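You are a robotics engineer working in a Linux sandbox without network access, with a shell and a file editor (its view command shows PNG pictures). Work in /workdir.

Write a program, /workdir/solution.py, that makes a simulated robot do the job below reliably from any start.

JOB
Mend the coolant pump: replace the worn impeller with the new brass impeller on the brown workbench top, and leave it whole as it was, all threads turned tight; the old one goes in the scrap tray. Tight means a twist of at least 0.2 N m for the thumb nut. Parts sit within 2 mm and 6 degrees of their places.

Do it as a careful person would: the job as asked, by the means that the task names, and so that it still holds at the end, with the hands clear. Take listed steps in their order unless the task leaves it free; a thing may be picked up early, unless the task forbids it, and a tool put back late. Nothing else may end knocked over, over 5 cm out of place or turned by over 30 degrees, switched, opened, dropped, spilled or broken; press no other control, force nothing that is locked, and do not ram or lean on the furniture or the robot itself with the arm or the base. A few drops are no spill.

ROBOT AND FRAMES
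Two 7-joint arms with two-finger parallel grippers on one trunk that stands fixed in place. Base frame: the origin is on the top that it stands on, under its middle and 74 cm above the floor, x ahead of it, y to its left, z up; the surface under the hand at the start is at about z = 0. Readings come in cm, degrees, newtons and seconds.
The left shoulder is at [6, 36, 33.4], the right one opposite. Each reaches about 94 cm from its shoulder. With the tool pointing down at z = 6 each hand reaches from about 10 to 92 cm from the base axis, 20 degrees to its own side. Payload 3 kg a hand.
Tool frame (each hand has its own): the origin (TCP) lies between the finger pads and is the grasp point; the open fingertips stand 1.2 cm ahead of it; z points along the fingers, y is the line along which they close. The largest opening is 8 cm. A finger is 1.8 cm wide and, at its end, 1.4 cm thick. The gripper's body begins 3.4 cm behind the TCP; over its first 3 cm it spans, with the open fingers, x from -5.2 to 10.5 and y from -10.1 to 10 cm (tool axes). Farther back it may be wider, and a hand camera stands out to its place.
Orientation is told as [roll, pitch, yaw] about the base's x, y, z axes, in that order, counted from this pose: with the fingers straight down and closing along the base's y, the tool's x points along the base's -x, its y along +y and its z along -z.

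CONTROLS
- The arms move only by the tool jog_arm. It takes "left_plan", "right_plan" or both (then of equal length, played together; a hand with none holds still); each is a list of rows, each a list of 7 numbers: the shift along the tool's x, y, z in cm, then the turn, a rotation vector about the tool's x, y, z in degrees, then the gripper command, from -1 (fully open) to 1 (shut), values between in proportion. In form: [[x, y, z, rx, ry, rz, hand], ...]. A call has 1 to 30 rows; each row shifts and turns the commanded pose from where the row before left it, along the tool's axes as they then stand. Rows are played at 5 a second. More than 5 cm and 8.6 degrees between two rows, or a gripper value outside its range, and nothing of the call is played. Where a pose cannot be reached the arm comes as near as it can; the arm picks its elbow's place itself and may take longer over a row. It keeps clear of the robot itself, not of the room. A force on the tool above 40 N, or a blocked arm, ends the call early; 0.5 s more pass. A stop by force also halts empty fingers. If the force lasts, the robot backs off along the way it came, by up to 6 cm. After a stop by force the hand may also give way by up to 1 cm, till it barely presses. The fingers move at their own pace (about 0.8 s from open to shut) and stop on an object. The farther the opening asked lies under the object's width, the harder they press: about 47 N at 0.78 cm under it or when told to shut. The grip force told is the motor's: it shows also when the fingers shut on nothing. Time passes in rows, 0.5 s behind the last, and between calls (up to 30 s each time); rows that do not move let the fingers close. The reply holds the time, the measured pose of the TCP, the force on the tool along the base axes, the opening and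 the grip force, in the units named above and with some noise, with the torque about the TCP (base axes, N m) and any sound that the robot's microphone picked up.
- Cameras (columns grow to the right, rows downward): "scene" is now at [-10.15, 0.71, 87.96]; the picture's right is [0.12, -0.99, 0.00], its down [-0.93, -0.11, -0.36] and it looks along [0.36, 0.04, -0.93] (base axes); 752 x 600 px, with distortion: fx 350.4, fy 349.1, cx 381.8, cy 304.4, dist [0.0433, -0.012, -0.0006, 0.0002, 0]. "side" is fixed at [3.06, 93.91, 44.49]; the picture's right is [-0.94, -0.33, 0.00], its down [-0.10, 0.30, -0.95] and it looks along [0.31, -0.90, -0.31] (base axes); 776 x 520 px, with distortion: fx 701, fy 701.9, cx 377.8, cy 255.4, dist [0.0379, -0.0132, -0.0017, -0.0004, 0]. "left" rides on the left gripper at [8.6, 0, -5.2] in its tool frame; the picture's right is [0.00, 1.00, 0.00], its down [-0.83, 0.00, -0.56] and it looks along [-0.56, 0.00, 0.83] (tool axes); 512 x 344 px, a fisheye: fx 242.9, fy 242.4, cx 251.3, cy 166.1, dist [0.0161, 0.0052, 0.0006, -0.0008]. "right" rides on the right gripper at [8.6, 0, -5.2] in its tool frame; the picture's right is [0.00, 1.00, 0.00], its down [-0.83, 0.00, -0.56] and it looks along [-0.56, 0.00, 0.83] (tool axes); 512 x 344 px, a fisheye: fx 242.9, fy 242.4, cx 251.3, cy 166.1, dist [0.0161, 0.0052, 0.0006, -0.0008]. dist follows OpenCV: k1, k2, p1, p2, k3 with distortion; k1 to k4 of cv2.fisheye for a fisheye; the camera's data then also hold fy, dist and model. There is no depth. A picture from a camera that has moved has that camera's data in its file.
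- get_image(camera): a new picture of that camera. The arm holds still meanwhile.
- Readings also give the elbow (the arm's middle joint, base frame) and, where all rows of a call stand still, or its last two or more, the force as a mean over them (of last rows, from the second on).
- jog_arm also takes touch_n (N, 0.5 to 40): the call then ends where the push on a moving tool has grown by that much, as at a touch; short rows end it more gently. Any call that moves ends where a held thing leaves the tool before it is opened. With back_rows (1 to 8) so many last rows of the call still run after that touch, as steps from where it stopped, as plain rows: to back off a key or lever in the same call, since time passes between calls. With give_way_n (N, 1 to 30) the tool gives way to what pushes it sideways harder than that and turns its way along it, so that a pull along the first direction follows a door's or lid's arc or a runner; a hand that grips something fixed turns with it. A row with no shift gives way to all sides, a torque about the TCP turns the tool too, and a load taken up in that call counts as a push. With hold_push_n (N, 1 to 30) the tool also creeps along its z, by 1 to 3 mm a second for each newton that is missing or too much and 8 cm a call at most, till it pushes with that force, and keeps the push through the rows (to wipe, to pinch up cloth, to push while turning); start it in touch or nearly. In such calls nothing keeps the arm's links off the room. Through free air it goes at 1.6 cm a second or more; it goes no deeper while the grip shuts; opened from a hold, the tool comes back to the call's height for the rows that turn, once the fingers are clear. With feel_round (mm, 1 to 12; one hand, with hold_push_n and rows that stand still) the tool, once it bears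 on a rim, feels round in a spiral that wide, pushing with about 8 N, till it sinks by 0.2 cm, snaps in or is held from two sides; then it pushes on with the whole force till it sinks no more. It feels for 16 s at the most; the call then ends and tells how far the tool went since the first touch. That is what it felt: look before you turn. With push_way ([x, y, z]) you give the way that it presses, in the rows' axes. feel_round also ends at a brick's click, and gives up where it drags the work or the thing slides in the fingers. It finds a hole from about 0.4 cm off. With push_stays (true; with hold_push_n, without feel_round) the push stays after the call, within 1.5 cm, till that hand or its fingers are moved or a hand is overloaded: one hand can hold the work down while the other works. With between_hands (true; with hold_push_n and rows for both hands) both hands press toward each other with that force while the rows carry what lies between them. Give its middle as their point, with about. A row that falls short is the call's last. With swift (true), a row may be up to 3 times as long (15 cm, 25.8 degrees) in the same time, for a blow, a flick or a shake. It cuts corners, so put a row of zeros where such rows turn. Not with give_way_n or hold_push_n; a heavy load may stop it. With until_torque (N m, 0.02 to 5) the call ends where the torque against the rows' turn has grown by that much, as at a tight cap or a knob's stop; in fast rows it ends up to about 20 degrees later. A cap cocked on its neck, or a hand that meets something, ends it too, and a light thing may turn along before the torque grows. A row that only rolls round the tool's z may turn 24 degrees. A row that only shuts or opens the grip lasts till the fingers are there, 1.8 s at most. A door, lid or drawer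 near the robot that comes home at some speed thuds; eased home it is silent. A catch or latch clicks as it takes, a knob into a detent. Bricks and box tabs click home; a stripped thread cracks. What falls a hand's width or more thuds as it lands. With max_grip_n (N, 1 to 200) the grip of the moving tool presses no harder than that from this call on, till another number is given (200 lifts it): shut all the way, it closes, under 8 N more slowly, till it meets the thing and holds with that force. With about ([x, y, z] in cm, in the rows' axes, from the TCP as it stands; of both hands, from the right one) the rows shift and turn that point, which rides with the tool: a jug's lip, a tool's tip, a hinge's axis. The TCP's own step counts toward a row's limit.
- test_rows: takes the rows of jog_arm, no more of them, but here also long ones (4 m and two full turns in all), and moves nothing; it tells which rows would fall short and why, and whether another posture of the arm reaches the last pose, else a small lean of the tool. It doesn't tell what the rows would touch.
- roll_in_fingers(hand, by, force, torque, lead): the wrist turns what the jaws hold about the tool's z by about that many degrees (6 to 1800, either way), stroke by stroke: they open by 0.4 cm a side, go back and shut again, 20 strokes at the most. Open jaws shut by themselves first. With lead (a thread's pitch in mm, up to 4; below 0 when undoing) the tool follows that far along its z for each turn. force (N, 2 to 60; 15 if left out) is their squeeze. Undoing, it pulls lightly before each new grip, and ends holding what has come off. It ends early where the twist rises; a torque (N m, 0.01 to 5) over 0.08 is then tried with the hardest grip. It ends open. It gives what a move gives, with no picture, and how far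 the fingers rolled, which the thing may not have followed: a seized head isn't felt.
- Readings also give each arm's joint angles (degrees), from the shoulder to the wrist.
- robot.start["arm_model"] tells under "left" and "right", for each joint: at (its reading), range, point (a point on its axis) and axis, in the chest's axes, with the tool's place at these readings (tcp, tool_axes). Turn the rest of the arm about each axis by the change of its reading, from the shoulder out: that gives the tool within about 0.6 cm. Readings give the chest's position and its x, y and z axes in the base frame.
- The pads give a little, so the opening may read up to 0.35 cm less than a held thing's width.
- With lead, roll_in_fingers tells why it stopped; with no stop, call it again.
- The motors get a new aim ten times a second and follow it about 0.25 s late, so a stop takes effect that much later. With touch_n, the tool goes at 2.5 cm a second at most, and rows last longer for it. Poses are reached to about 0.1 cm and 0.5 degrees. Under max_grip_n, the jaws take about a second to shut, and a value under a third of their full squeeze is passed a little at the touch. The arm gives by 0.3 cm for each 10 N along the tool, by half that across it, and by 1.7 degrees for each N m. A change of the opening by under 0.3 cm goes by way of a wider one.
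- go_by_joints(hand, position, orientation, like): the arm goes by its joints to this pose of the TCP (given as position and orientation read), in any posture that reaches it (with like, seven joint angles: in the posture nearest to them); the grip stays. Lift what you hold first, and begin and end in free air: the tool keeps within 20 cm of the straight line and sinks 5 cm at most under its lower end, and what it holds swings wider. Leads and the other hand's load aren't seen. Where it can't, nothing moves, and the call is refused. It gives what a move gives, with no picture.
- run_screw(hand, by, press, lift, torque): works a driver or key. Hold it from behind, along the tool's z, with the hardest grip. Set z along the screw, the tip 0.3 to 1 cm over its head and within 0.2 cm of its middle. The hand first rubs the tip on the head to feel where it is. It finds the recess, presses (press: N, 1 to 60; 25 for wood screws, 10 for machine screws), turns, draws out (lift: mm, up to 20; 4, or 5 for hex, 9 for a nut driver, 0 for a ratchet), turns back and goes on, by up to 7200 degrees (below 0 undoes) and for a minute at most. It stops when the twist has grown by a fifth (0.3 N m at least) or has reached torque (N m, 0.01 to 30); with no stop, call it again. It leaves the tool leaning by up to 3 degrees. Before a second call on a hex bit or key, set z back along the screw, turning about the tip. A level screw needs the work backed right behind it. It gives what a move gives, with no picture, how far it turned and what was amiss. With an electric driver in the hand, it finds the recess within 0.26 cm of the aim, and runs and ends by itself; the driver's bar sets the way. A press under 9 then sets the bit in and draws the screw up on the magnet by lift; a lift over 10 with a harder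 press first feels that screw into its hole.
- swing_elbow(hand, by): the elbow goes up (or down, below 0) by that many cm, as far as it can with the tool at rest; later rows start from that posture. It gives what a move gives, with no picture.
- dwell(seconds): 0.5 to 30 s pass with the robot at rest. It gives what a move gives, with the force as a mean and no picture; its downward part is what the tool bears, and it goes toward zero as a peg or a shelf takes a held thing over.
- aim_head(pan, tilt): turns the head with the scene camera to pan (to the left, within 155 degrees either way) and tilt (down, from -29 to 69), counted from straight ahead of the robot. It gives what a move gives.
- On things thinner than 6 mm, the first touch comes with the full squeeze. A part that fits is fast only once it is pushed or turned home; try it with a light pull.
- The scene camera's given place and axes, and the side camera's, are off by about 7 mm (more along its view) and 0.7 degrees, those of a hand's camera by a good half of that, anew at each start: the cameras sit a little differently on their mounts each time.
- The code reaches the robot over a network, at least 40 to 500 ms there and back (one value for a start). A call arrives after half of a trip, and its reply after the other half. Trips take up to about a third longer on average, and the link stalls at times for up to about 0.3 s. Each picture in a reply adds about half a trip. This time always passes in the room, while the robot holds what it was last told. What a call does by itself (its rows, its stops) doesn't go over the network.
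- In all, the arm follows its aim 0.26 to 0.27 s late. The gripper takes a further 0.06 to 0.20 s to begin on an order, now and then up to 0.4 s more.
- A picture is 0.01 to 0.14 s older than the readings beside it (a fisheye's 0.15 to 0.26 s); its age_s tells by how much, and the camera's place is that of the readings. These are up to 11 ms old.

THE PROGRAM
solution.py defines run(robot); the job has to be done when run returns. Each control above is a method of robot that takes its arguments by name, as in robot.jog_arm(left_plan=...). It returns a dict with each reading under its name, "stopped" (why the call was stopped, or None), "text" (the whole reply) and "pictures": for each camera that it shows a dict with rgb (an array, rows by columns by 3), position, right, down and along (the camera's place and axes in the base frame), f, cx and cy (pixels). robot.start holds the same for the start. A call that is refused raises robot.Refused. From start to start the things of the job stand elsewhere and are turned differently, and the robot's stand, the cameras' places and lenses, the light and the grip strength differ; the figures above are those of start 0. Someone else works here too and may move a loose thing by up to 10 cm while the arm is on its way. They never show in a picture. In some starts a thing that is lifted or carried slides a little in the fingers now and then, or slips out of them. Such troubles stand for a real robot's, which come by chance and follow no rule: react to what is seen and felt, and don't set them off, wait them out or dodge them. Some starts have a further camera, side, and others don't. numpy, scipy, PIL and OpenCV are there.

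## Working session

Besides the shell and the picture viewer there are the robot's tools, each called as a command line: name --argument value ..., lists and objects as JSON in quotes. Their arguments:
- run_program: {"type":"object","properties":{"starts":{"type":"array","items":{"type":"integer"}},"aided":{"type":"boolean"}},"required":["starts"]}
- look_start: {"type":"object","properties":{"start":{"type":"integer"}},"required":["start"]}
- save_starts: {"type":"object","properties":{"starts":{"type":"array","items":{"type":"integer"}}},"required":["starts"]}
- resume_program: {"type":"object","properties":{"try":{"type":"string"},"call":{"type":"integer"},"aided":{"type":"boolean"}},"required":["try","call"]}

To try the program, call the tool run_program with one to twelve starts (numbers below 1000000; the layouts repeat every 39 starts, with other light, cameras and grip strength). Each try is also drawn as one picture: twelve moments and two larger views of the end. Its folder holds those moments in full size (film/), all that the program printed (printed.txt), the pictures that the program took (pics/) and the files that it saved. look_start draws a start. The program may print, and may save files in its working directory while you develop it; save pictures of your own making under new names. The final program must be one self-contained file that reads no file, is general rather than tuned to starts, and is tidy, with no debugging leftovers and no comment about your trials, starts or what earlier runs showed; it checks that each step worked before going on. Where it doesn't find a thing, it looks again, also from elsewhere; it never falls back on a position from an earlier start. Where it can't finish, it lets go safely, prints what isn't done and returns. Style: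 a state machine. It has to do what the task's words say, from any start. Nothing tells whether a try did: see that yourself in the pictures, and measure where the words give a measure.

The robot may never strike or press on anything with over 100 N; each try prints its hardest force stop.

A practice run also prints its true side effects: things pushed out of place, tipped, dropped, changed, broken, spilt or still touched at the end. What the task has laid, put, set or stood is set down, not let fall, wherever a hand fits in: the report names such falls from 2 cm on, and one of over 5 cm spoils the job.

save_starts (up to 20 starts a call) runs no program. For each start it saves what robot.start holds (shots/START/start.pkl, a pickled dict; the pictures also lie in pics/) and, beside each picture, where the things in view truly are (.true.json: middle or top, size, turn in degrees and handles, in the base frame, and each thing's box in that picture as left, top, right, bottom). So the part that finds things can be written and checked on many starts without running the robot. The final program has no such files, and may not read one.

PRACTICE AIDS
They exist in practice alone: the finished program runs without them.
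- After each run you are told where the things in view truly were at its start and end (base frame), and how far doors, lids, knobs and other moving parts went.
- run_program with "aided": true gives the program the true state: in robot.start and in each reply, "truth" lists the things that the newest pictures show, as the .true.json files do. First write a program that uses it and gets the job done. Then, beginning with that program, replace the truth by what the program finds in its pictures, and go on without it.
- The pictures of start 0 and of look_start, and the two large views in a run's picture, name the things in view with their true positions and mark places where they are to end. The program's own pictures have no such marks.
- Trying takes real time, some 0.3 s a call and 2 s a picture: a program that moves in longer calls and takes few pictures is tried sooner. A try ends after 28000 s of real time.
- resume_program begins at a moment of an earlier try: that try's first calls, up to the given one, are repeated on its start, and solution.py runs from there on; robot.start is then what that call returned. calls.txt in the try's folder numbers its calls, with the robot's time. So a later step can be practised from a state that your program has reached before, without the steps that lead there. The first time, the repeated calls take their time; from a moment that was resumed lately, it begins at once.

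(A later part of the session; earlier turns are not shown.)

```bash
cd /workdir; for s in 13 9 10 7 24 30 15 31 21 29 38 2; do echo "--- $s"; grep -E "^HELD|^PRINT|^SEEN" runs/022_start$s/log.txt | sed -e 's/ impeller//' -e 's/PRINT/P/' -e 's/; the commanded.*//' | awk '/^HELD/{sub(/\[[^[]*$/,""); sub(/HELD [0-9]+ rel /,""); printf "H%s| ", $0; h=1; next} {if(h)print ""; h=0; print substr($0,1,95)}' | uniq -c | sed -e 's/^ *1 //' -e 's/  */ /g'; done
```

```text
--- 13
SEEN 37 30.0 True err [-0.08 0.03] yaw 1.6 true [9.9, 0.1, 0.9] 0
SEEN 42 13.5 True err [-0.03 0.07] yaw -0.9 true [9.9, 0.1, 0.9] 0
H[-0.05 0.04] -1.33 yaw -83.5 tilt 1 | H[-0.12 0.02] -1.37 yaw -83.5 tilt 0 | H[-0.1 0.04] -1.33 yaw -83.6 tilt 0 | H[-0.07 -0.05] -1.38 yaw -84.3 tilt 0 | H[-0.1 -0.04] -1.38 yaw -84.3 tilt 0 | H[-0.06 -0.03] -1.3 yaw -84.4 tilt 0 | H[0.02 0. ] -1.34 yaw -84.4 tilt 0 | 
SEEN 109 13.5 True err [-0. -0.07] yaw -5.9 true [36.0, -15.0, 0.9] 0
SEEN 122 13.5 True err [ 0.11 -0.04] yaw -0.3 true [36.0, -15.0, 0.9] 0
 4 P scrap: neither arm reaches the scrap tray
P scrap: stopped in row 9 (right hand): the held thing left the tool
P Not done: the worn is not in the scrap tray
--- 9
SEEN 32 30.0 True err [0.04 0.09] yaw 2.8 true [9.4, -8.1, 0.9] 0
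SEEN 39 13.5 True err [0.01 0.08] yaw -0.4 true [9.4, -8.1, 0.9] 0
H[ 0.01 -0.01] -1.24 yaw -84.4 tilt 0 | H[-0.14 0.01] -1.22 yaw -84.5 tilt 0 | 
P choose: stopped in row 9 (left hand): the held thing left the tool
SEEN 66 13.5 True err [0.02 0.1 ] yaw -1.0 true [9.4, -8.3, 0.9] 0
P scrap: stopped in row 14 (left hand): the held thing left the tool
SEEN 81 13.5 False err None yaw 1.0 true [8.5, -7.2, 0.9] 180
SEEN 85 30.0 False err None yaw 1.0 true [8.5, -7.2, 0.9] 180
SEEN 89 30.0 False err None yaw 1.0 true [8.5, -7.2, 0.9] 180
SEEN 99 30.0 True err [-0.11 0.14] yaw -21.0 true [8.5, -7.2, 0.9] 180
 5 P pick: the is out of reach
P Not done: the worn is not in the scrap tray
--- 10
SEEN 33 30.0 True err [0.14 0. ] yaw -1.1 true [10.6, -5.3, 0.9] 0
SEEN 38 13.5 True err [0. 0.04] yaw 5.8 true [10.6, -5.3, 0.9] 0
H[0. 0.01] -1.35 yaw -149.9 tilt 0 | H[ 0.05 -0.01] -1.32 yaw -149.9 tilt 1 | H[0.01 0.02] -1.36 yaw -149.9 tilt 0 | H[ 0.05 -0.03] -1.29 yaw -150.0 tilt 0 | H[-0.02 0.02] -1.24 yaw -150.0 tilt 0 | H[ 0.1 -0.04] -1.25 yaw -149.8 tilt 0 | H[0.1 0.01] -1.24 yaw -149.9 tilt 0 | 
 2 P scrap: the scrap tray is not where it was
P worn one not seen in the tray
P The pump is mended, and the worn lies in the scrap tray.
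--- 7
SEEN 32 30.0 True err [0.02 0.08] yaw -11.3 true [9.7, -12.1, 0.9] 0
SEEN 37 13.5 True err [-0.14 0.08] yaw 0.9 true [9.7, -12.1, 0.9] 0
H[-0.01 -0.03] -1.34 yaw -26.2 tilt 0 | H[0.05 0.05] -1.36 yaw -26.2 tilt 0 | H[-0.05 0.02] -1.34 yaw -26.2 tilt 0 | H[-0.04 -0.03] -1.25 yaw -26.1 tilt 0 | H[-0.01 0.05] -1.33 yaw -26.1 tilt 1 | H[0.02 0.01] -1.22 yaw -26.2 tilt 0 | H[0.02 0.02] -1.28 yaw -26.2 tilt 0 | 
SEEN 110 13.5 True err [-0.16 0.07] yaw 2.2 true [35.0, -11.1, 0.9] 0
SEEN 122 13.5 True err [-0.17 0.24] yaw -2.7 true [35.0, -11.1, 0.9] 0
P pick: the fingers do not get round the
SEEN 132 13.5 True err [0.19 0.12] yaw -8.0 true [35.0, -11.1, 0.9] 0
P scrap: neither arm reaches the scrap tray
 4 P scrap: the right hand does not reach [ 35. -11. 42. 71.]
P Not done: the worn is not in the scrap tray
SEEN 162 13.5 True err [ 0.09 -0.18] yaw -0.7 true [34.9, -2.8, 0.9] 0
--- 24
SEEN 33 30.0 True err [0.05 0.09] yaw -3.2 true [11.0, -20.3, 0.9] 0
SEEN 38 13.5 True err [-0.01 -0.1 ] yaw 0.2 true [11.0, -20.3, 0.9] 0
H[-0.17 -0.03] -1.36 yaw -85.1 tilt 0 | H[-0.25 -0.02] -1.37 yaw -85.1 tilt 0 | H[-0.26 0.01] -1.35 yaw -85.1 tilt 0 | H[-0.11 0.04] -1.3 yaw -85.1 tilt 0 | H[-0.01 0. ] -1.26 yaw -85.2 tilt 0 | H[-0.01 0.02] -1.29 yaw -85.3 tilt 1 | H[0.02 0.01] -1.28 yaw -85.3 tilt 1 | 
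SEEN 102 13.5 True err [ 0.16 -0.1 ] yaw -2.5 true [24.0, -7.1, 0.9] 0
SEEN 114 13.5 True err [-0.42 -0.2 ] yaw -0.1 true [24.0, -7.1, 0.9] 0
P The pump is mended, and the worn lies in the scrap tray.
--- 30
SEEN 33 30.0 True err [ 0.01 -0.02] yaw -1.0 true [18.0, 1.4, 0.9] 0
SEEN 38 13.5 True err [ 0.08 -0.1 ] yaw 0.0 true [18.0, 1.4, 0.9] 0
H[-0.19 0.06] -1.34 yaw 154.1 tilt 0 | H[-0.25 0.01] -1.34 yaw 155.0 tilt 0 | H[-0.2 0.06] -1.25 yaw 154.7 tilt 1 | H[-0.22 -0.04] -1.31 yaw 154.9 tilt 0 | H[-0.15 0.02] -1.2 yaw 155.2 tilt 0 | H[-0.19 -0.03] -1.25 yaw 155.0 tilt 0 | H[-0.18 -0.03] -1.21 yaw 154.9 tilt 0 | 
 3 P scrap: the scrap tray is not where it was
P scrap: the scrap tray is not to be seen
P scrap: the scrap tray is not where it was
P Not done: the worn is not in the scrap tray
SEEN 146 13.5 True err [ 0.09 -0.13] yaw 0.4 true [22.9, -7.9, 0.9] 0
--- 15
SEEN 32 30.0 True err [-0.04 0.07] yaw 0.4 true [19.3, -8.9, 0.9] 0
SEEN 37 13.5 True err [-0.04 -0.01] yaw -1.1 true [19.3, -8.9, 0.9] 0
P pick: the fingers shut to 0.0 cm instead of 1.86 cm
SEEN 49 13.5 False err None yaw 7.9 true [13.2, -3.7, 0.9] 0
SEEN 53 30.0 True err [-0.06 0.02] yaw 1.2 true [13.2, -3.7, 0.9] 0
SEEN 58 13.5 True err [-0.07 0.08] yaw 0.0 true [13.2, -3.7, 0.9] 0
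H[-0.03 0.03] -1.34 yaw -24.7 tilt 0 | H[-0.04 0.01] -1.26 yaw -24.7 tilt 0 | H[-0.16 -0.03] -1.26 yaw -24.7 tilt 0 | H[-0.23 0.04] -1.26 yaw -24.6 tilt 0 | H[-0.18 0.01] -1.27 yaw -24.7 tilt 0 | H[-0.19 -0. ] -1.25 yaw -25.0 tilt 0 | 
P choose: stopped in row 11 (left hand): the held thing left the tool
SEEN 107 13.5 True err [-0.13 0.05] yaw 1.5 true [13.0, -3.5, 0.9] 0
SEEN 125 13.5 True err [ 0.01 -0.09] yaw 1.7 true [36.9, -32.8, 0.9] 0
SEEN 137 13.5 True err [-0.19 -0.16] yaw -2.7 true [36.9, -32.8, 0.9] 0
P The pump is mended, and the worn lies in the scrap tray.
--- 31
SEEN 32 30.0 True err [0.03 0.01] yaw 1.8 true [36.4, 3.6, 0.9] 0
SEEN 37 13.5 True err [ 0.15 -0.01] yaw 0.5 true [36.4, 3.6, 0.9] 0
H[-0.04 0.05] -1.3 yaw 34.8 tilt 1 | H[0. 0.] -1.35 yaw 34.8 tilt 0 | H[-0.08 0.03] -1.27 yaw 34.9 tilt 0 | H[-0.01 -0.05] -1.31 yaw 34.8 tilt 0 | H[-0.03 -0.03] -1.28 yaw 35.7 tilt 1 | H[0.05 0.07] -1.29 yaw 35.5 tilt 0 | H[ 0.03 -0.03] -1.23 yaw 34.9 tilt 0 | 
SEEN 104 13.5 True err [-0. -0.01] yaw -0.2 true [31.1, -2.1, 0.9] 0
P change_arms: the right hand does not get to [31. -2. 42. 83.]
SEEN 117 13.5 True err [ 0.16 -0.36] yaw 3.1 true [31.1, -2.1, 0.9] 0
 5 P finish: the right hand does not reach [31. -2. 42. 83.]
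P Not done: 
--- 21
 2 P map: the scrap tray is not to be seen
SEEN 45 30.0 True err [ 0.04 -0.03] yaw -1.4 true [37.9, -0.8, 0.9] 0
SEEN 50 13.5 True err [-0.02 -0.07] yaw -1.0 true [37.9, -0.8, 0.9] 0
H[ 0.14 -0.02] -1.23 yaw -85.0 tilt 0 | H[0.13 0.05] -1.23 yaw -84.9 tilt 1 | H[ 0.22 -0.01] -1.25 yaw -84.1 tilt 0 | H[0.23 0.03] -1.17 yaw -84.1 tilt 0 | H[ 0.16 -0.01] -1.22 yaw -84.1 tilt 0 | H[0.21 0.01] -1.21 yaw -84.2 tilt 0 | H[ 0.26 -0.05] -1.21 yaw -83.9 tilt 0 | 
P choose: stopped in row 1 (left hand): the force on the tool passed its limit at 40 N (the rea
SEEN 117 13.5 True err [ 0.01 -0.14] yaw -0.0 true [30.1, -12.3, 0.9] 0
SEEN 130 13.5 True err [ 0.33 -0.72] yaw -0.0 true [30.1, -12.3, 0.9] 0
P pick: something is in the way
SEEN 140 13.5 True err [-0.62 0.5 ] yaw 0.0 true [30.1, -12.3, 0.9] 0
SEEN 145 13.5 True err [-0.57 0.52] yaw -4.7 true [30.1, -12.3, 0.9] 0
P pick: the fingers do not get round the
SEEN 154 13.5 True err [-0.58 0.58] yaw 1.9 true [30.1, -12.3, 0.9] 0
P pick: the fingers do not get round the
SEEN 165 13.5 True err [-0.6 0.52] yaw 2.8 true [30.1, -12.3, 0.9] 0
P pick: the fingers do not get round the
SEEN 175 13.5 True err [-0.65 0.51] yaw 0.8 true [30.1, -12.3, 0.9] 0
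P pick: the fingers do not get round the
P Not done: the worn is not in the scrap tray
--- 29
SEEN 45 30.0 True err [0.1 0.04] yaw -1.8 true [16.0, -8.8, 0.9] 0
SEEN 50 13.5 True err [-0.03 0.07] yaw 1.2 true [16.0, -8.8, 0.9] 0
H[-0.01 -0.03] -1.24 yaw -86.2 tilt 1 | H[-0.06 -0.01] -1.18 yaw -86.2 tilt 0 | H[0.01 0.01] -1.15 yaw -86.3 tilt 0 | 
P choose: stopped in row 1 (left hand): the force on the tool passed its limit at 40 N (the rea
SEEN 88 13.5 True err [ 0.06 -0.03] yaw 1.6 true [27.9, -12.2, 0.9] 0
SEEN 101 13.5 True err [ 0. -0.12] yaw -0.4 true [27.9, -12.2, 0.9] 0
P The pump is mended, and the worn lies in the scrap tray.
--- 38
SEEN 33 30.0 True err [ 0.07 -0.01] yaw -1.2 true [18.4, -10.9, 0.9] 0
SEEN 38 13.5 True err [ 0.07 -0.12] yaw 0.6 true [18.4, -10.9, 0.9] 0
H[-0.12 0.03] -1.32 yaw -85.8 tilt 1 | H[-0.13 -0.04] -1.25 yaw -86.4 tilt 0 | H[-0.07 -0.02] -1.28 yaw -85.9 tilt 0 | H[-0.09 0.04] -1.28 yaw -85.9 tilt 0 | H[-0.11 -0.03] -1.21 yaw -86.0 tilt 0 | H[-0.18 0.04] -1.24 yaw -85.9 tilt 1 | H[-0.23 0. ] -1.25 yaw -85.8 tilt 0 | 
SEEN 102 13.5 True err [0.12 0.03] yaw -0.3 true [16.8, -7.1, 0.9] 0
SEEN 115 13.5 True err [-0.44 -0.11] yaw -0.7 true [16.8, -7.1, 0.9] 0
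P scrap: stopped in row 13 (right hand): the held thing left the tool
SEEN 131 13.5 False err None yaw 4.3 true [17.2, -7.5, 0.9] 0
SEEN 135 30.0 True err [-0.73 -0.03] yaw 4.5 true [17.2, -7.5, 0.9] 0
SEEN 140 13.5 True err [-0.25 0.3 ] yaw -1.1 true [17.2, -7.5, 0.9] 0
P The pump is mended, and the worn lies in the scrap tray.
--- 2
SEEN 32 30.0 True err [-0.01 0.08] yaw -1.2 true [15.5, 7.5, 0.9] 0
SEEN 37 13.5 True err [-0.11 -0.07] yaw -0.6 true [15.5, 7.5, 0.9] 0
P choose: the left hand does not get to [ 19. 14. 13. -114.]
P worn one not seen in the tray
P The pump is mended, and the worn lies in the scrap tray.
```

```bash
cd /workdir; for s in 9 15 38 13; do echo "--- $s"; grep -B3 "STOP.*the held" runs/022_start$s/log.txt | sed -e 's/ el \[[^]]*\]//' -e 's/stopped in //' | cut -c1-230; done; for s in 21 29; do echo "--- $s"; grep -B3 "force on the tool passed" runs/022_start$s/log.txt | sed -e 's/ el \[[^]]*\]//' -e 's/stopped in //' | cut -c1-200; done; echo; grep -B8 -m1 "shut to 0.0" runs/022_start15/log.txt | cut -c1-150; grep -B8 -m1 "get round" runs/022_start7/log.txt | cut -c1-150
```

```text
--- 9
  58 t97.2 jog_8 touch=4 [9.5, -7.99, 2.06] [0.0, -0.2, 112.5] F [-0.4, -0.8, 0.6] Tz -0.03 gap 1.78 37.1 STOP row 8 (left hand): the force  
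  59 t98.5 jog_1  [9.4, -7.97, 2.07] [0.0, -0.2, 112.5] F [0.58, -0.04, -0.08] Tz 0.0 gap 3.27 0.2  
  60 t99.8 jog_1 max_g=60 [9.4, -7.97, 2.07] [0.0, -0.2, 112.5] F [-0.18, 0.22, 0.35] Tz -0.04 gap 1.77 37.2  
  61 t102.3 jog_12  [10.07, -7.14, 13.46] [0.0, 0.0, 112.5] F [-0.6, 0.1, 0.1] Tz -0.01 gap 0.0 29.0 STOP row 9 (left hand): the held t 
--
== SCRAP impeller call 72 t 116.8 cpu 1
  73 test 5 None
  74 test 5 None
  75 t120.7 jog_20  [19.89, -18.69, 17.98] [0.3, -0.3, 106.3] F [1.8, 0.2, 0.1] Tz -0.01 gap 0.0 28.8 STOP row 14 (left hand): the held  heard: thud
--- 15
  100 t163.0 jog_1  [16.32, 3.65, 13.45] [-0.1, 0.0, 164.0] F [-0.08, 0.04, -1.16] Tz -0.03 gap 1.82 50.1  
  101 image left
HELD 101 rel [-0.19 -0.  ] -1.25 yaw -25.0 tilt 0 [16.5, 3.6, 12.2]
  102 t166.2 jog_12  [13.23, -3.72, 8.17] [-0.2, -0.1, 163.6] F [0.0, -0.4, 0.5] Tz 0.04 gap 0.0 38.5 STOP row 11 (left hand): the held  heard: thud
--- 38
== SCRAP impeller call 123 t 194.1 cpu 1
  124 test 6 None
  125 test 6 None
  126 t197.4 jog_25  [27.39, -8.63, 16.44] [0.0, 0.2, 62.9] F [-1.0, 0.3, 0.4] Tz -0.01 gap 0.0 35.7 STOP row 13 (right hand): the held heard: thud
--- 13
== SCRAP impeller call 174 t 226.1 cpu 2
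  175 t230.2 jog_11  [37.85, -44.26, 42.1] [-0.1, 0.1, 15.8] F [0.2, -0.3, -1.1] Tz -0.01 gap 1.79 46.9  
  177 image scene
  178 t234.1 jog_11  [39.25, -23.47, 42.12] [-0.1, 0.4, 50.6] F [0.2, 1.2, -0.1] Tz 0.03 gap 0.0 36.3 STOP row 9 (right hand): the held  heard: thud
--- 21
  104 t168.3 jog_7 touch=4 [37.89, -0.93, 2.02] [0.0, 0.1, -26.7] F [-0.3, 0.6, 0.0] Tz 0.01 gap 1.75 45.0 STOP row 6 (left hand): the force  
  105 t169.5 jog_1  [37.9, -0.92, 2.01] [0.0, 0.2, -26.7] F [0.05, -0.06, 0.12] Tz -0.01 gap 3.25 0.0  
  106 t170.6 jog_1 max_g=60 [37.9, -0.93, 2.03] [0.0, 0.0, -26.7] F [-0.11, 0.65, 1.93] Tz -0.01 gap 2.54 0.1 STOP row 1 (left hand): the force  stops so far: 1, the hardest at 40 N
PRINT choose: row 1 (left hand): the force on the tool passed its limit at 40 N (the readings are from after the stop); the commanded pose is now the measured one
--- 29
  77 t105.7 jog_8 touch=4 [16.03, -8.85, 2.02] [0.0, 0.0, 168.2] F [-0.4, -0.1, 0.7] Tz 0.0 gap 1.79 46.0 STOP row 8 (left hand): the force  
  78 t106.8 jog_1  [16.04, -8.84, 2.02] [0.0, 0.0, 168.3] F [-0.16, -0.05, 0.21] Tz 0.0 gap 3.31 0.1  
  79 t107.9 jog_1 max_g=60 [16.04, -8.84, 2.03] [-0.2, -0.1, 167.8] F [-0.2, 0.32, 1.59] Tz 0.01 gap 3.11 0.1 STOP row 1 (left hand): the force  stops so far: 1, the hardest at 40 N
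PRINT choose: row 1 (left hand): the force on the tool passed its limit at 40 N (the readings are from after the stop); the commanded pose is now the measured one

SEEN 37 impeller 13.5 True err [-0.04 -0.01] yaw -1.1 true [19.3, -8.9, 0.9] 0
  38 test 2 None
  39 t60.8 jog_1  [19.23, -8.93, 13.46] [0.1, 0.1, -68.1] F [0.2, -0.1, 0.5] Tz 0.01 gap 8.01 0.1 el [11, 25, 64]  
  40 t62.2 jog_1  [19.21, -8.92, 13.5] [0.1, 0.1, -68.1] F [0.1, 0.16, 0.07] Tz -0.01 gap 3.23 0.0 el [11, 25, 64]  
  41 t67.2 jog_21 touch=4 [19.24, -8.91, 3.25] [0.0, 0.1, -68.1] F [-0.6, -0.1, -0.8] Tz 0.01 gap 3.23 0.0 el [16, 18, 59]  
  42 t68.8 jog_4 touch=4 [19.24, -8.93, 2.17] [0.1, 0.1, -68.1] F [-0.7, 0.6, 0.2] Tz -0.03 gap 3.23 0.1 el [16, 17, 58]  
  43 t70.2 jog_1 max_g=60 [19.24, -8.93, 2.18] [0.1, 0.1, -68.1] F [0.16, -0.39, -0.05] Tz 0.0 gap 0.0 34.8 el [16, 17, 58]  
  44 t71.6 jog_1  [19.24, -8.93, 2.17] [0.1, 0.1, -68.1] F [-0.35, 0.14, 0.14] Tz 0.01 gap 3.29 0.1 el [16, 17, 58]  
PRINT pick: the fingers shut to 0.0 cm instead of 1.86 cm
  121 t186.0 jog_1  [34.83, -11.15, 13.55] [0.3, 0.2, 130.7] F [-0.1, 0.0, -0.09] Tz 0.05 gap 8.0 0.0 el [10, -32, 65]  
  122 image right
SEEN 122 impeller 13.5 True err [-0.17  0.24] yaw -2.7 true [35.0, -11.1, 0.9] 0
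  123 test 2 None
  124 t188.6 jog_7  [34.8, -10.85, 13.42] [0.0, -0.1, 101.3] F [-0.4, 0.2, 1.0] Tz 0.01 gap 8.0 0.1 el [10, -32, 66]  
  125 t190.1 jog_1  [34.81, -10.85, 13.42] [0.0, -0.1, 101.4] F [-0.1, 0.1, -0.22] Tz 0.0 gap 3.28 0.1 el [10, -32, 66]  
  126 t195.0 jog_21 touch=4 [34.85, -10.79, 3.39] [0.1, -0.2, 101.5] F [0.3, -0.5, 0.7] Tz 0.09 gap 3.28 0.1 el [19, -26, 61]  
  127 t196.1 jog_5 touch=4 [34.88, -10.84, 3.32] [0.2, -0.2, 101.5] F [0.2, -0.8, -0.5] Tz 0.01 gap 3.28 0.1 el [19, -26, 61] STOP stopped in row 2 (r
PRINT pick: the fingers do not get round the impeller
```

```bash
cd /workdir; for s in 10 30; do grep -B1 "not where it was" runs/022_start$s/log.txt | grep image; done;  for s in 21 29 ; do grep "image scene" runs/022_start$s/log.txt; done; cat runs/022_start29/printed.txt; grep -n "image\|== " runs/022_start29/log.txt | sed -n 1,16p
```

```text
  99 image left
  110 image left
  100 image left
  111 image left
  122 image left
  137 image left
  4 image scene
  32 image scene
  36 image scene
  40 image scene
  124 image scene
  4 image scene
  40 image scene
  95 image scene
choose: stopped in row 1 (left hand): the force on the tool passed its limit at 40 N (the readings are from after the stop); the commanded pose is now the measured one
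The pump is mended, and the worn impeller lies in the scrap tray.
1:== SURVEY None call 0 t 0 cpu 0
4:  4 image scene
7:== MEASURE None call 6 t 14.5 cpu 0
14:  13 image left
28:  27 image left
32:  31 image left
36:  35 image left
38:== MAP None call 35 t 37.7 cpu 1
42:  40 image scene
47:  45 image left
49:== PICK impeller call 45 t 55.2 cpu 1
54:  50 image left
64:== JUGGLE
67:  61 image left
75:  68 image left
83:  75 image left
```

```bash
cd /workdir; ls; ls runs | tail -20; wc -l src/*.py; cat src/a_vision.py
```

```text
dev
my
pics
runs
shots
solution.py
src
start0
018_start38
018_start5
019_start0
019_start38
019_start5
020_start0
020_start38
021_start0
022_start10
022_start13
022_start15
022_start2
022_start21
022_start24
022_start29
022_start30
022_start31
022_start38
022_start7
022_start9
  352 src/a_vision.py
   81 src/b_bench.py
  220 src/c_arm.py
  539 src/d_job.py
  124 src/z_dev.py
 1316 total
"""Mend the coolant pump: take it apart, change the worn impeller for the new one, and put it together again.

Lengths are in cm and angles in degrees. A yaw is the direction in which the hand's side without the camera points.
"""
import re
from contextlib import suppress
from dataclasses import dataclass, replace
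from enum import Enum, auto

import cv2
import numpy as np
from scipy.optimize import least_squares
from scipy.spatial.transform import Rotation

STUD = 5.2                  # from the shaft to either stud
STUD_TOP = 9.1
SHAFT_TOP = 6.1
NUT_SEAT = 7.9              # foot of a tight nut
THREAD_TOP = 8.5            # foot of a nut that rests on the start of its thread
PITCH = 0.1
PLATE = (8.5, 7.5)          # half sizes of the pump's plate, along and across the line of the studs
PLATE_TOP = 0.55
TRAY_FLOOR = 0.4
TRAY_RIM = 3.0
CARRY = 13.5                # height of the TCP at which a held part passes over the pump
LOOKOUT = 30.0              # height of the TCP for a wide look
HIGH = 42.0                 # height of the TCP at which the whole arm passes over everything
REACH = (31.0, 77.0)        # from an arm's base, with the fingers pointing down
NUT_PLAY = 3.6              # opening at which the fingers turn freely round a nut
FIRM = 60                   # N, more than the gripper has
TIGHTEN = 0.32              # N m to which a nut is turned
PROOF = 0.27                # N m that it then has to stand without turning on


@dataclass(frozen=True)
class Kind:
    """What a kind of part looks like and how it is held. Heights count from its foot."""
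    name: str
    radius: float
    height: float
    rings: tuple            # (radius, height) of the round edges seen from above
    face: tuple             # colour, inner radius, outer radius and height of its coloured face
    grip: float             # height of the TCP while it is held
    width: float            # between the pads
    period: float           # turn after which it is gripped alike

    @property
    def opening(self):
        return self.width + 1.4


NUT = Kind('thumb nut', 1.35, 1.6, ((1.32, 1.6),), ('brass', 0.5, 1.3, 1.5), 1.75, 2.62, 30)
COVER = Kind('cover', 2.9, 2.6, ((1.7, 2.3), (2.85, 1.3)), ('teal', 2.0, 2.8, 1.3), 1.7, 5.65, 180)
CHAMBER = Kind('chamber', 2.9, 2.5, ((0.62, 2.5), (2.87, 2.5)), ('steel', 0.9, 2.4, 2.5), 1.75, 5.73, 30)
IMPELLER = Kind('impeller', 2.35, 1.7, ((0.55, 1.7), (2.35, 0.15)), ('brass', 0.0, 2.2, 0.5), 2.15, 1.86, 60)
WORN = replace(IMPELLER, name='worn impeller', face=('dark', 0.0, 2.2, 0.5))
STACK = ((IMPELLER, 2.25), (CHAMBER, 2.2), (IMPELLER, 4.45), (CHAMBER, 4.4), (COVER, 6.6))    # kinds and their feet


class Trouble(Exception):
    """A step did not work."""


class Lost(Trouble):
    """The held part has left the fingers."""


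# Geometry

def heading(degrees):
    """The level unit vector (or vectors) at an angle."""
    angle = np.radians(degrees)
    return np.stack([np.cos(angle), np.sin(angle)], -1)


def bearing(vector):
    return np.degrees(np.arctan2(vector[..., 1], vector[..., 0]))


def length(vector):
    return np.linalg.norm(vector, axis=-1)


def wrap(angle, period=360.0):
    return (angle + period / 2) % period - period / 2


def at_height(xy, z):
    xy = np.asarray(xy, float)
    return np.concatenate([xy, np.broadcast_to(z, xy.shape[:-1])[..., None]], -1)


def in_box(xy, yaw, half_sizes, extra=0.0):
    return (abs(xy @ heading(yaw)) < half_sizes[0] + extra) & (abs(xy @ heading(yaw + 90)) < half_sizes[1] + extra)


class Grid:
    """Square cells on a level plane; rows run along x, columns along y."""

    def __init__(self, centre, half, cell):
        steps = np.arange(-round(half / cell), round(half / cell) + 1) * cell
        self.cell = cell
        self.xy = np.asarray(centre, float) + np.stack(np.meshgrid(steps, steps, indexing='ij'), -1)

    def read(self, layer, xy):
        index = np.rint((np.asarray(xy) - self.xy[0, 0]) / self.cell).astype(int).clip(0, len(self.xy) - 1)
        return layer[index[..., 0], index[..., 1]]

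    def best(self, score):
        index = np.unravel_index(np.argmax(score), score.shape)
        return self.xy[index], float(score[index])

    def within(self, xy, reach):
        return length(self.xy - xy) <= reach

    def offsets(self, reach):
        return Grid((0, 0), reach, self.cell).xy

    @staticmethod
    def match(layer, kernel):
        return cv2.filter2D(layer.astype(np.float32), -1, kernel.astype(np.float32), borderType=cv2.BORDER_CONSTANT)

    def share(self, mask, inner, outer):
        """For each cell, how much of the ring round it is in the mask."""
        distance = length(self.offsets(outer))
        ring = (distance >= inner) & (distance <= outer)
        return self.match(mask, ring / ring.sum())


# Seeing

def tint(blue, light):
    """How much bluer a colour is than the bench in a shadow that deep."""
    return blue - 0.7 * np.clip(light, -0.6, 0.1)


COLOURS = {
    'bench': lambda red, blue, light: (abs(red) < 0.13) & (abs(tint(blue, light)) < 0.2) & (abs(light + 0.25) < 0.7),
    'brass': lambda red, blue, light: (abs(red) < 0.35) & ((tint(blue, light) < -0.3) | (blue < 0.1) & (light > 0.45)),
    'teal': lambda red, blue, light: (red < -0.42) & (blue > 0.15),
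    'red': lambda red, blue, light: (red > 0.28) & (blue > -0.15),
    'steel': lambda red, blue, light: (red > -0.5) & (red < -0.08) & (blue > 0.17),
    'dark': lambda red, blue, light: light < -0.35,
}


class View:
    """A picture and its camera. Colours are logarithms, counted from the bench top's brown."""

    def __init__(self, picture, mount=(0,) * 6):
        self.picture = picture
        self.remount(mount)
        log = np.log(cv2.GaussianBlur(picture['rgb'].astype(np.float32), (0, 0), 0.6) + 6)
        self.colour = np.stack([log[..., 0] - log[..., 1], log[..., 2] - log[..., 1], log[..., 1]], -1)
        seen = self.colour if picture['model'] == 'fisheye' else self.sample(Grid((25, 0), 30, 0.5).xy, 0)
        brown = seen[(seen[..., 0] > 0.1) & (seen[..., 0] < 0.5) & (seen[..., 1] < -0.18) & (seen[..., 1] > -0.75)]
        self.colour -= np.median(brown, 0) if len(brown) > 500 else np.float32([0.23, -0.36, 4.5])

    def remount(self, mount):
        """Correct the camera's given place by a shift and a rotation vector in its own axes."""
        axes = np.array([self.picture[name] for name in ('right', 'down', 'along')], float).T
        self.origin = np.array(self.picture['position']) + axes @ mount[:3]
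        self.axes = axes @ Rotation.from_rotvec(mount[3:]).as_matrix()

    def project(self, xy, z):
        x, y, depth = np.moveaxis((at_height(xy, z) - self.origin) @ self.axes, -1, 0)
        k = self.picture['dist']
        if self.picture['model'] == 'fisheye':
            across = np.hypot(x, y) + 1e-9
            angle = np.arctan2(across, depth)
            scale = angle * np.polyval([*k[::-1], 1], angle ** 2) / across
            u, v = x * scale, y * scale
        else:
            x, y = (np.clip(side / np.maximum(depth, 1e-3), -1.6, 1.6) for side in (x, y))
            square = x * x + y * y
            scale = np.polyval([k[4], k[1], k[0], 1], square)
            u = x * scale + 2 * k[2] * x * y + k[3] * (square + 2 * x * x)
            v = y * scale + 2 * k[3] * x * y + k[2] * (square + 2 * y * y)
        return np.stack([self.picture['f'] * u + self.picture['cx'], self.picture['fy'] * v + self.picture['cy']], -1)

    def sample(self, xy, z):
        """The colours seen at a table of points; black outside the picture."""
        pixels = self.project(xy, z).astype(np.float32)
        return cv2.remap(self.colour, pixels, None, cv2.INTER_LINEAR, borderValue=(-0.2, 0.0, -2.7))

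    def shows(self, name, xy, z):
        return COLOURS[name](*np.moveaxis(self.sample(xy, z), -1, 0))

    def share(self, grid, name, inner, outer, z):
        return grid.share(self.shows(name, grid.xy, z), inner, outer)

    def circles(self, grid, radius, z):
        """For each cell, how well an edge runs round it at this radius and height (up to 1)."""
        patch = cv2.GaussianBlur(self.sample(grid.xy, z), (0, 0), 0.8)
        dx, dy = np.gradient(patch, grid.cell, axis=(0, 1))
        xx, xy, yy = (dx * dx).sum(-1), (dx * dy).sum(-1), (dy * dy).sum(-1)
        weight = 1 / (xx + yy + 0.4)
        offsets = grid.offsets(radius + 3 * grid.cell)
        ring = np.exp(-0.5 * ((length(offsets) - radius) / grid.cell) ** 2)
        waves = heading(2 * bearing(offsets)) * ring[..., None] / ring.sum()
        return grid.match((xx - yy) * weight, waves[..., 0]) + grid.match(2 * xy * weight, waves[..., 1])

    def edges(self, xy, z, ways, reach):
        """From each point, how far along its way the strongest edge lies, and how clear that is (up to 1)."""
        steps = np.linspace(-reach, reach, 33)
        lines = self.sample(xy[:, None] + steps[:, None] * ways[:, None], np.reshape(z, (-1, 1)))
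        edge = cv2.GaussianBlur(length(np.gradient(lines, steps, axis=1)), (7, 1), 0)
        offset = steps[np.argmax(edge, 1)]
        inside = (abs(self.project(xy, z) / self.colour.shape[1::-1] - 0.5) < 0.49).all(-1)
        return offset, np.minimum(edge.max(1) / 2.0, 1) * (abs(offset) < reach) * inside

    def fit_circle(self, xy, radius, z):
        """The middle of a level circle near xy."""
        ways = heading(np.arange(0, 360, 5))
        model = np.c_[ways, np.ones(len(ways))]
        for reach in (0.2, 0.14, 0.12):
            offset, clear = self.edges(xy + radius * ways, z, ways, reach)
            weight = clear
            for scale in (0.12, 0.08, 0.05, 0.04, 0.04):
                shift = np.linalg.solve((model.T * weight) @ model + np.diag([1, 1, 3]), (model.T * weight) @ offset)
                weight = clear / (1 + ((offset - model @ shift) / scale) ** 2) ** 2
            xy = xy + shift[:2]
        return xy


def enough(share, needed):
    return np.minimum(share / needed, 1)


def likeness(view, grid, kind, foot):
    """For each cell, how much it looks like the middle of such a part (up to 1)."""
    colour, inner, outer, z = kind.face
    edges = np.min([view.circles(grid, radius, foot + height) for radius, height in kind.rings], 0)
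    return edges * enough(view.share(grid, colour, inner, outer, foot + z), 0.4)


def locate(view, kind, near, reach, foot=0.0, taken=()):
    """The middle of an upright part within reach of near, but not at a taken place; None if there is none."""
    grid = Grid(near, reach + kind.radius + 0.5, 0.08)
    score = likeness(view, grid, kind, foot) * grid.within(near, reach)
    for place in taken:
        score[grid.within(place, 2.0)] = 0
    xy, match = grid.best(score)
    if match < (0.5 if kind is NUT else 0.35):
        return None
    return np.mean([view.fit_circle(xy, radius, foot + z) for radius, z in kind.rings], 0)


def bore_yaw(view, xy, foot):
    """The direction of a flat of an impeller's six-sided bore."""
    angles = np.arange(0, 360, 3)
    rings = xy + np.linspace(0.42, 0.72, 7)[:, None, None] * heading(angles)
    light = np.exp(view.sample(rings, foot + IMPELLER.height)[..., 2]).mean(0)
    return bearing(light @ heading(6 * angles)) / 6


def lug_line(view, xy, foot):
    """The middle between the cover's two lugs, and the direction of the line through them."""
    angles = np.arange(0, 180, 1.0)
    spokes = xy + np.r_[np.linspace(-6, -4.4, 9), np.linspace(4.4, 6, 9)][:, None, None] * heading(angles)
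    yaw = bearing(view.shows('teal', spokes, foot + 1.3).mean(0) ** 2 @ heading(2 * angles)) / 2
    first, second = (view.fit_circle(xy + side * STUD * heading(yaw), 0.9, foot + 1.3) for side in (-1, 1))
    return (first + second) / 2, bearing(second - first)


def nut_pair(view, near):
    """The middle between the pump's two nuts and the direction of the line through them, or None."""
    grid = Grid(near, 13, 0.1)
    nuts = likeness(view, grid, NUT, NUT_SEAT)
    middles = Grid(near, 6, 0.1)
    pairs = [(*middles.best(np.minimum(*(grid.read(nuts, middles.xy + side * STUD * heading(yaw)) for side in (-1, 1)))),
              yaw) for yaw in range(180)]
    xy, match, yaw = max(pairs, key=lambda pair: pair[1])
    return (xy, yaw) if match > 0.3 else None


def pump_outline(xy, yaw, eye):
    """Points on the edges of the pump's plate and nuts as seen from eye: places, heights and outward ways."""
    sides = np.repeat(heading(np.arange(0, 360, 90)), 14, 0)
    along = np.tile(np.linspace(-0.9, 0.9, 14), 4)[:, None] * sides[:, ::-1]
    ring = heading(np.arange(0, 360, 15))
    nuts = [[side * STUD, 0] + NUT.rings[0][0] * ring for side in (-1, 1)]
    turn = heading(np.array([yaw, yaw + 90]))
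    points, ways = xy + np.vstack([(sides + along) * PLATE, *nuts]) @ turn, np.vstack([sides, ring, ring]) @ turn
    heights = np.where(((eye[:2] - points) * ways).sum(-1) > 0, 0.0, PLATE_TOP)
    heights[len(sides):] = NUT_SEAT + NUT.height
    return points, heights, ways


def adjust(views, xy, yaw):
    """Fit the pump's place and the hand camera's mount to views of it; also the share of its edges that agree."""
    def outlines(guess):
        for view in views:
            view.remount(guess[3:])
            yield view, *pump_outline(guess[:2], guess[2], np.array(view.picture['position']))

    def misfits(guess):
        pixels = [((view.project(points, z) - seen) * across).sum(-1) * clear
                  for (view, points, z, _), (seen, across, clear) in zip(outlines(guess), found)]
        return np.r_[np.concatenate(pixels) / (2 * reach), guess[3:6] / 0.3, guess[6:] / 0.005]

    guess = np.r_[xy, yaw, np.zeros(6)]
    for reach in (1.2, 0.8, 0.5, 0.3, 0.2):
        found = []
        for view, points, z, ways in outlines(guess):
            offset, clear = view.edges(points, z, ways, reach)
            points = points + offset[:, None] * ways
            seen = view.project(points, z)
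            along = view.project(points + 0.01 * ways[:, ::-1] * [1, -1], z) - seen
            found.append((seen, heading(bearing(along) + 90), clear))
        guess = least_squares(misfits, guess, loss='cauchy', x_scale=[0.1, 0.1, 1] + [0.1] * 3 + [0.005] * 3).x
    clear = np.concatenate([clear for *_, clear in found]) > 0.3
    return guess[:2], guess[2], guess[3:], np.mean(clear & (abs(misfits(guess)[:-6]) < 2.5))


def spot_pump(view, grid):
    """Teal on a dark plate, with brass on top and bare bench round it."""
    plate = grid.share(view.shows('steel', grid.xy, 0.6) | view.shows('teal', grid.xy, 0.6), 4, 7)
    xy, match = grid.best(plate * enough(view.share(grid, 'teal', 0, 4, 4), 0.5)
                          * enough(view.share(grid, 'bench', 12, 14, 0), 0.6)
                          * enough(view.share(grid, 'brass', 4, 6.5, 9), 0.03))
    return xy if match > 0.5 else None


def spot_tray(view, grid):
    """A red patch of the tray's size with bench round it."""
    xy, match = grid.best(view.share(grid, 'red', 0, 6, 1.5) * enough(view.share(grid, 'bench', 9, 11, 0), 0.4))
    return xy if match > 0.3 else None


def spot_parts(view, grid, kind, allowed):
    """The likeliest places of a loose part: small patches on the bench, first those of its colour."""
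    score = (1 - view.share(grid, 'bench', 0, kind.radius, 0.7)) * allowed
    score *= enough(view.share(grid, 'bench', kind.radius + 1, kind.radius + 2.5, 0), 0.7) ** 2
    score *= 0.4 + 0.6 * enough(view.share(grid, kind.face[0], 0, kind.radius, 0.7), 0.5)
    places = []
    while len(places) < 3 and score.max() > 0.2:
        places.append(grid.best(score)[0])
        score[grid.within(places[-1], 5)] = 0
    return places


def tray_outline(view, near):
    """The middle of the tray and the direction of its length, or None if it isn't seen whole."""
    grid = Grid(near, 20, 0.15)
    count, labels, stats, _ = cv2.connectedComponentsWithStats(view.shows('red', grid.xy, TRAY_RIM).astype(np.uint8))
    for label in range(1, count):
        if stats[label, cv2.CC_STAT_AREA] * grid.cell ** 2 > 60:
            middle, sizes, angle = cv2.minAreaRect(grid.xy[labels == label].astype(np.float32))
            if abs(max(sizes) - 13) < 1.5 and abs(min(sizes) - 10) < 1.5:
                return np.array(middle), angle + 90 * (sizes[1] > sizes[0])
    return None
```

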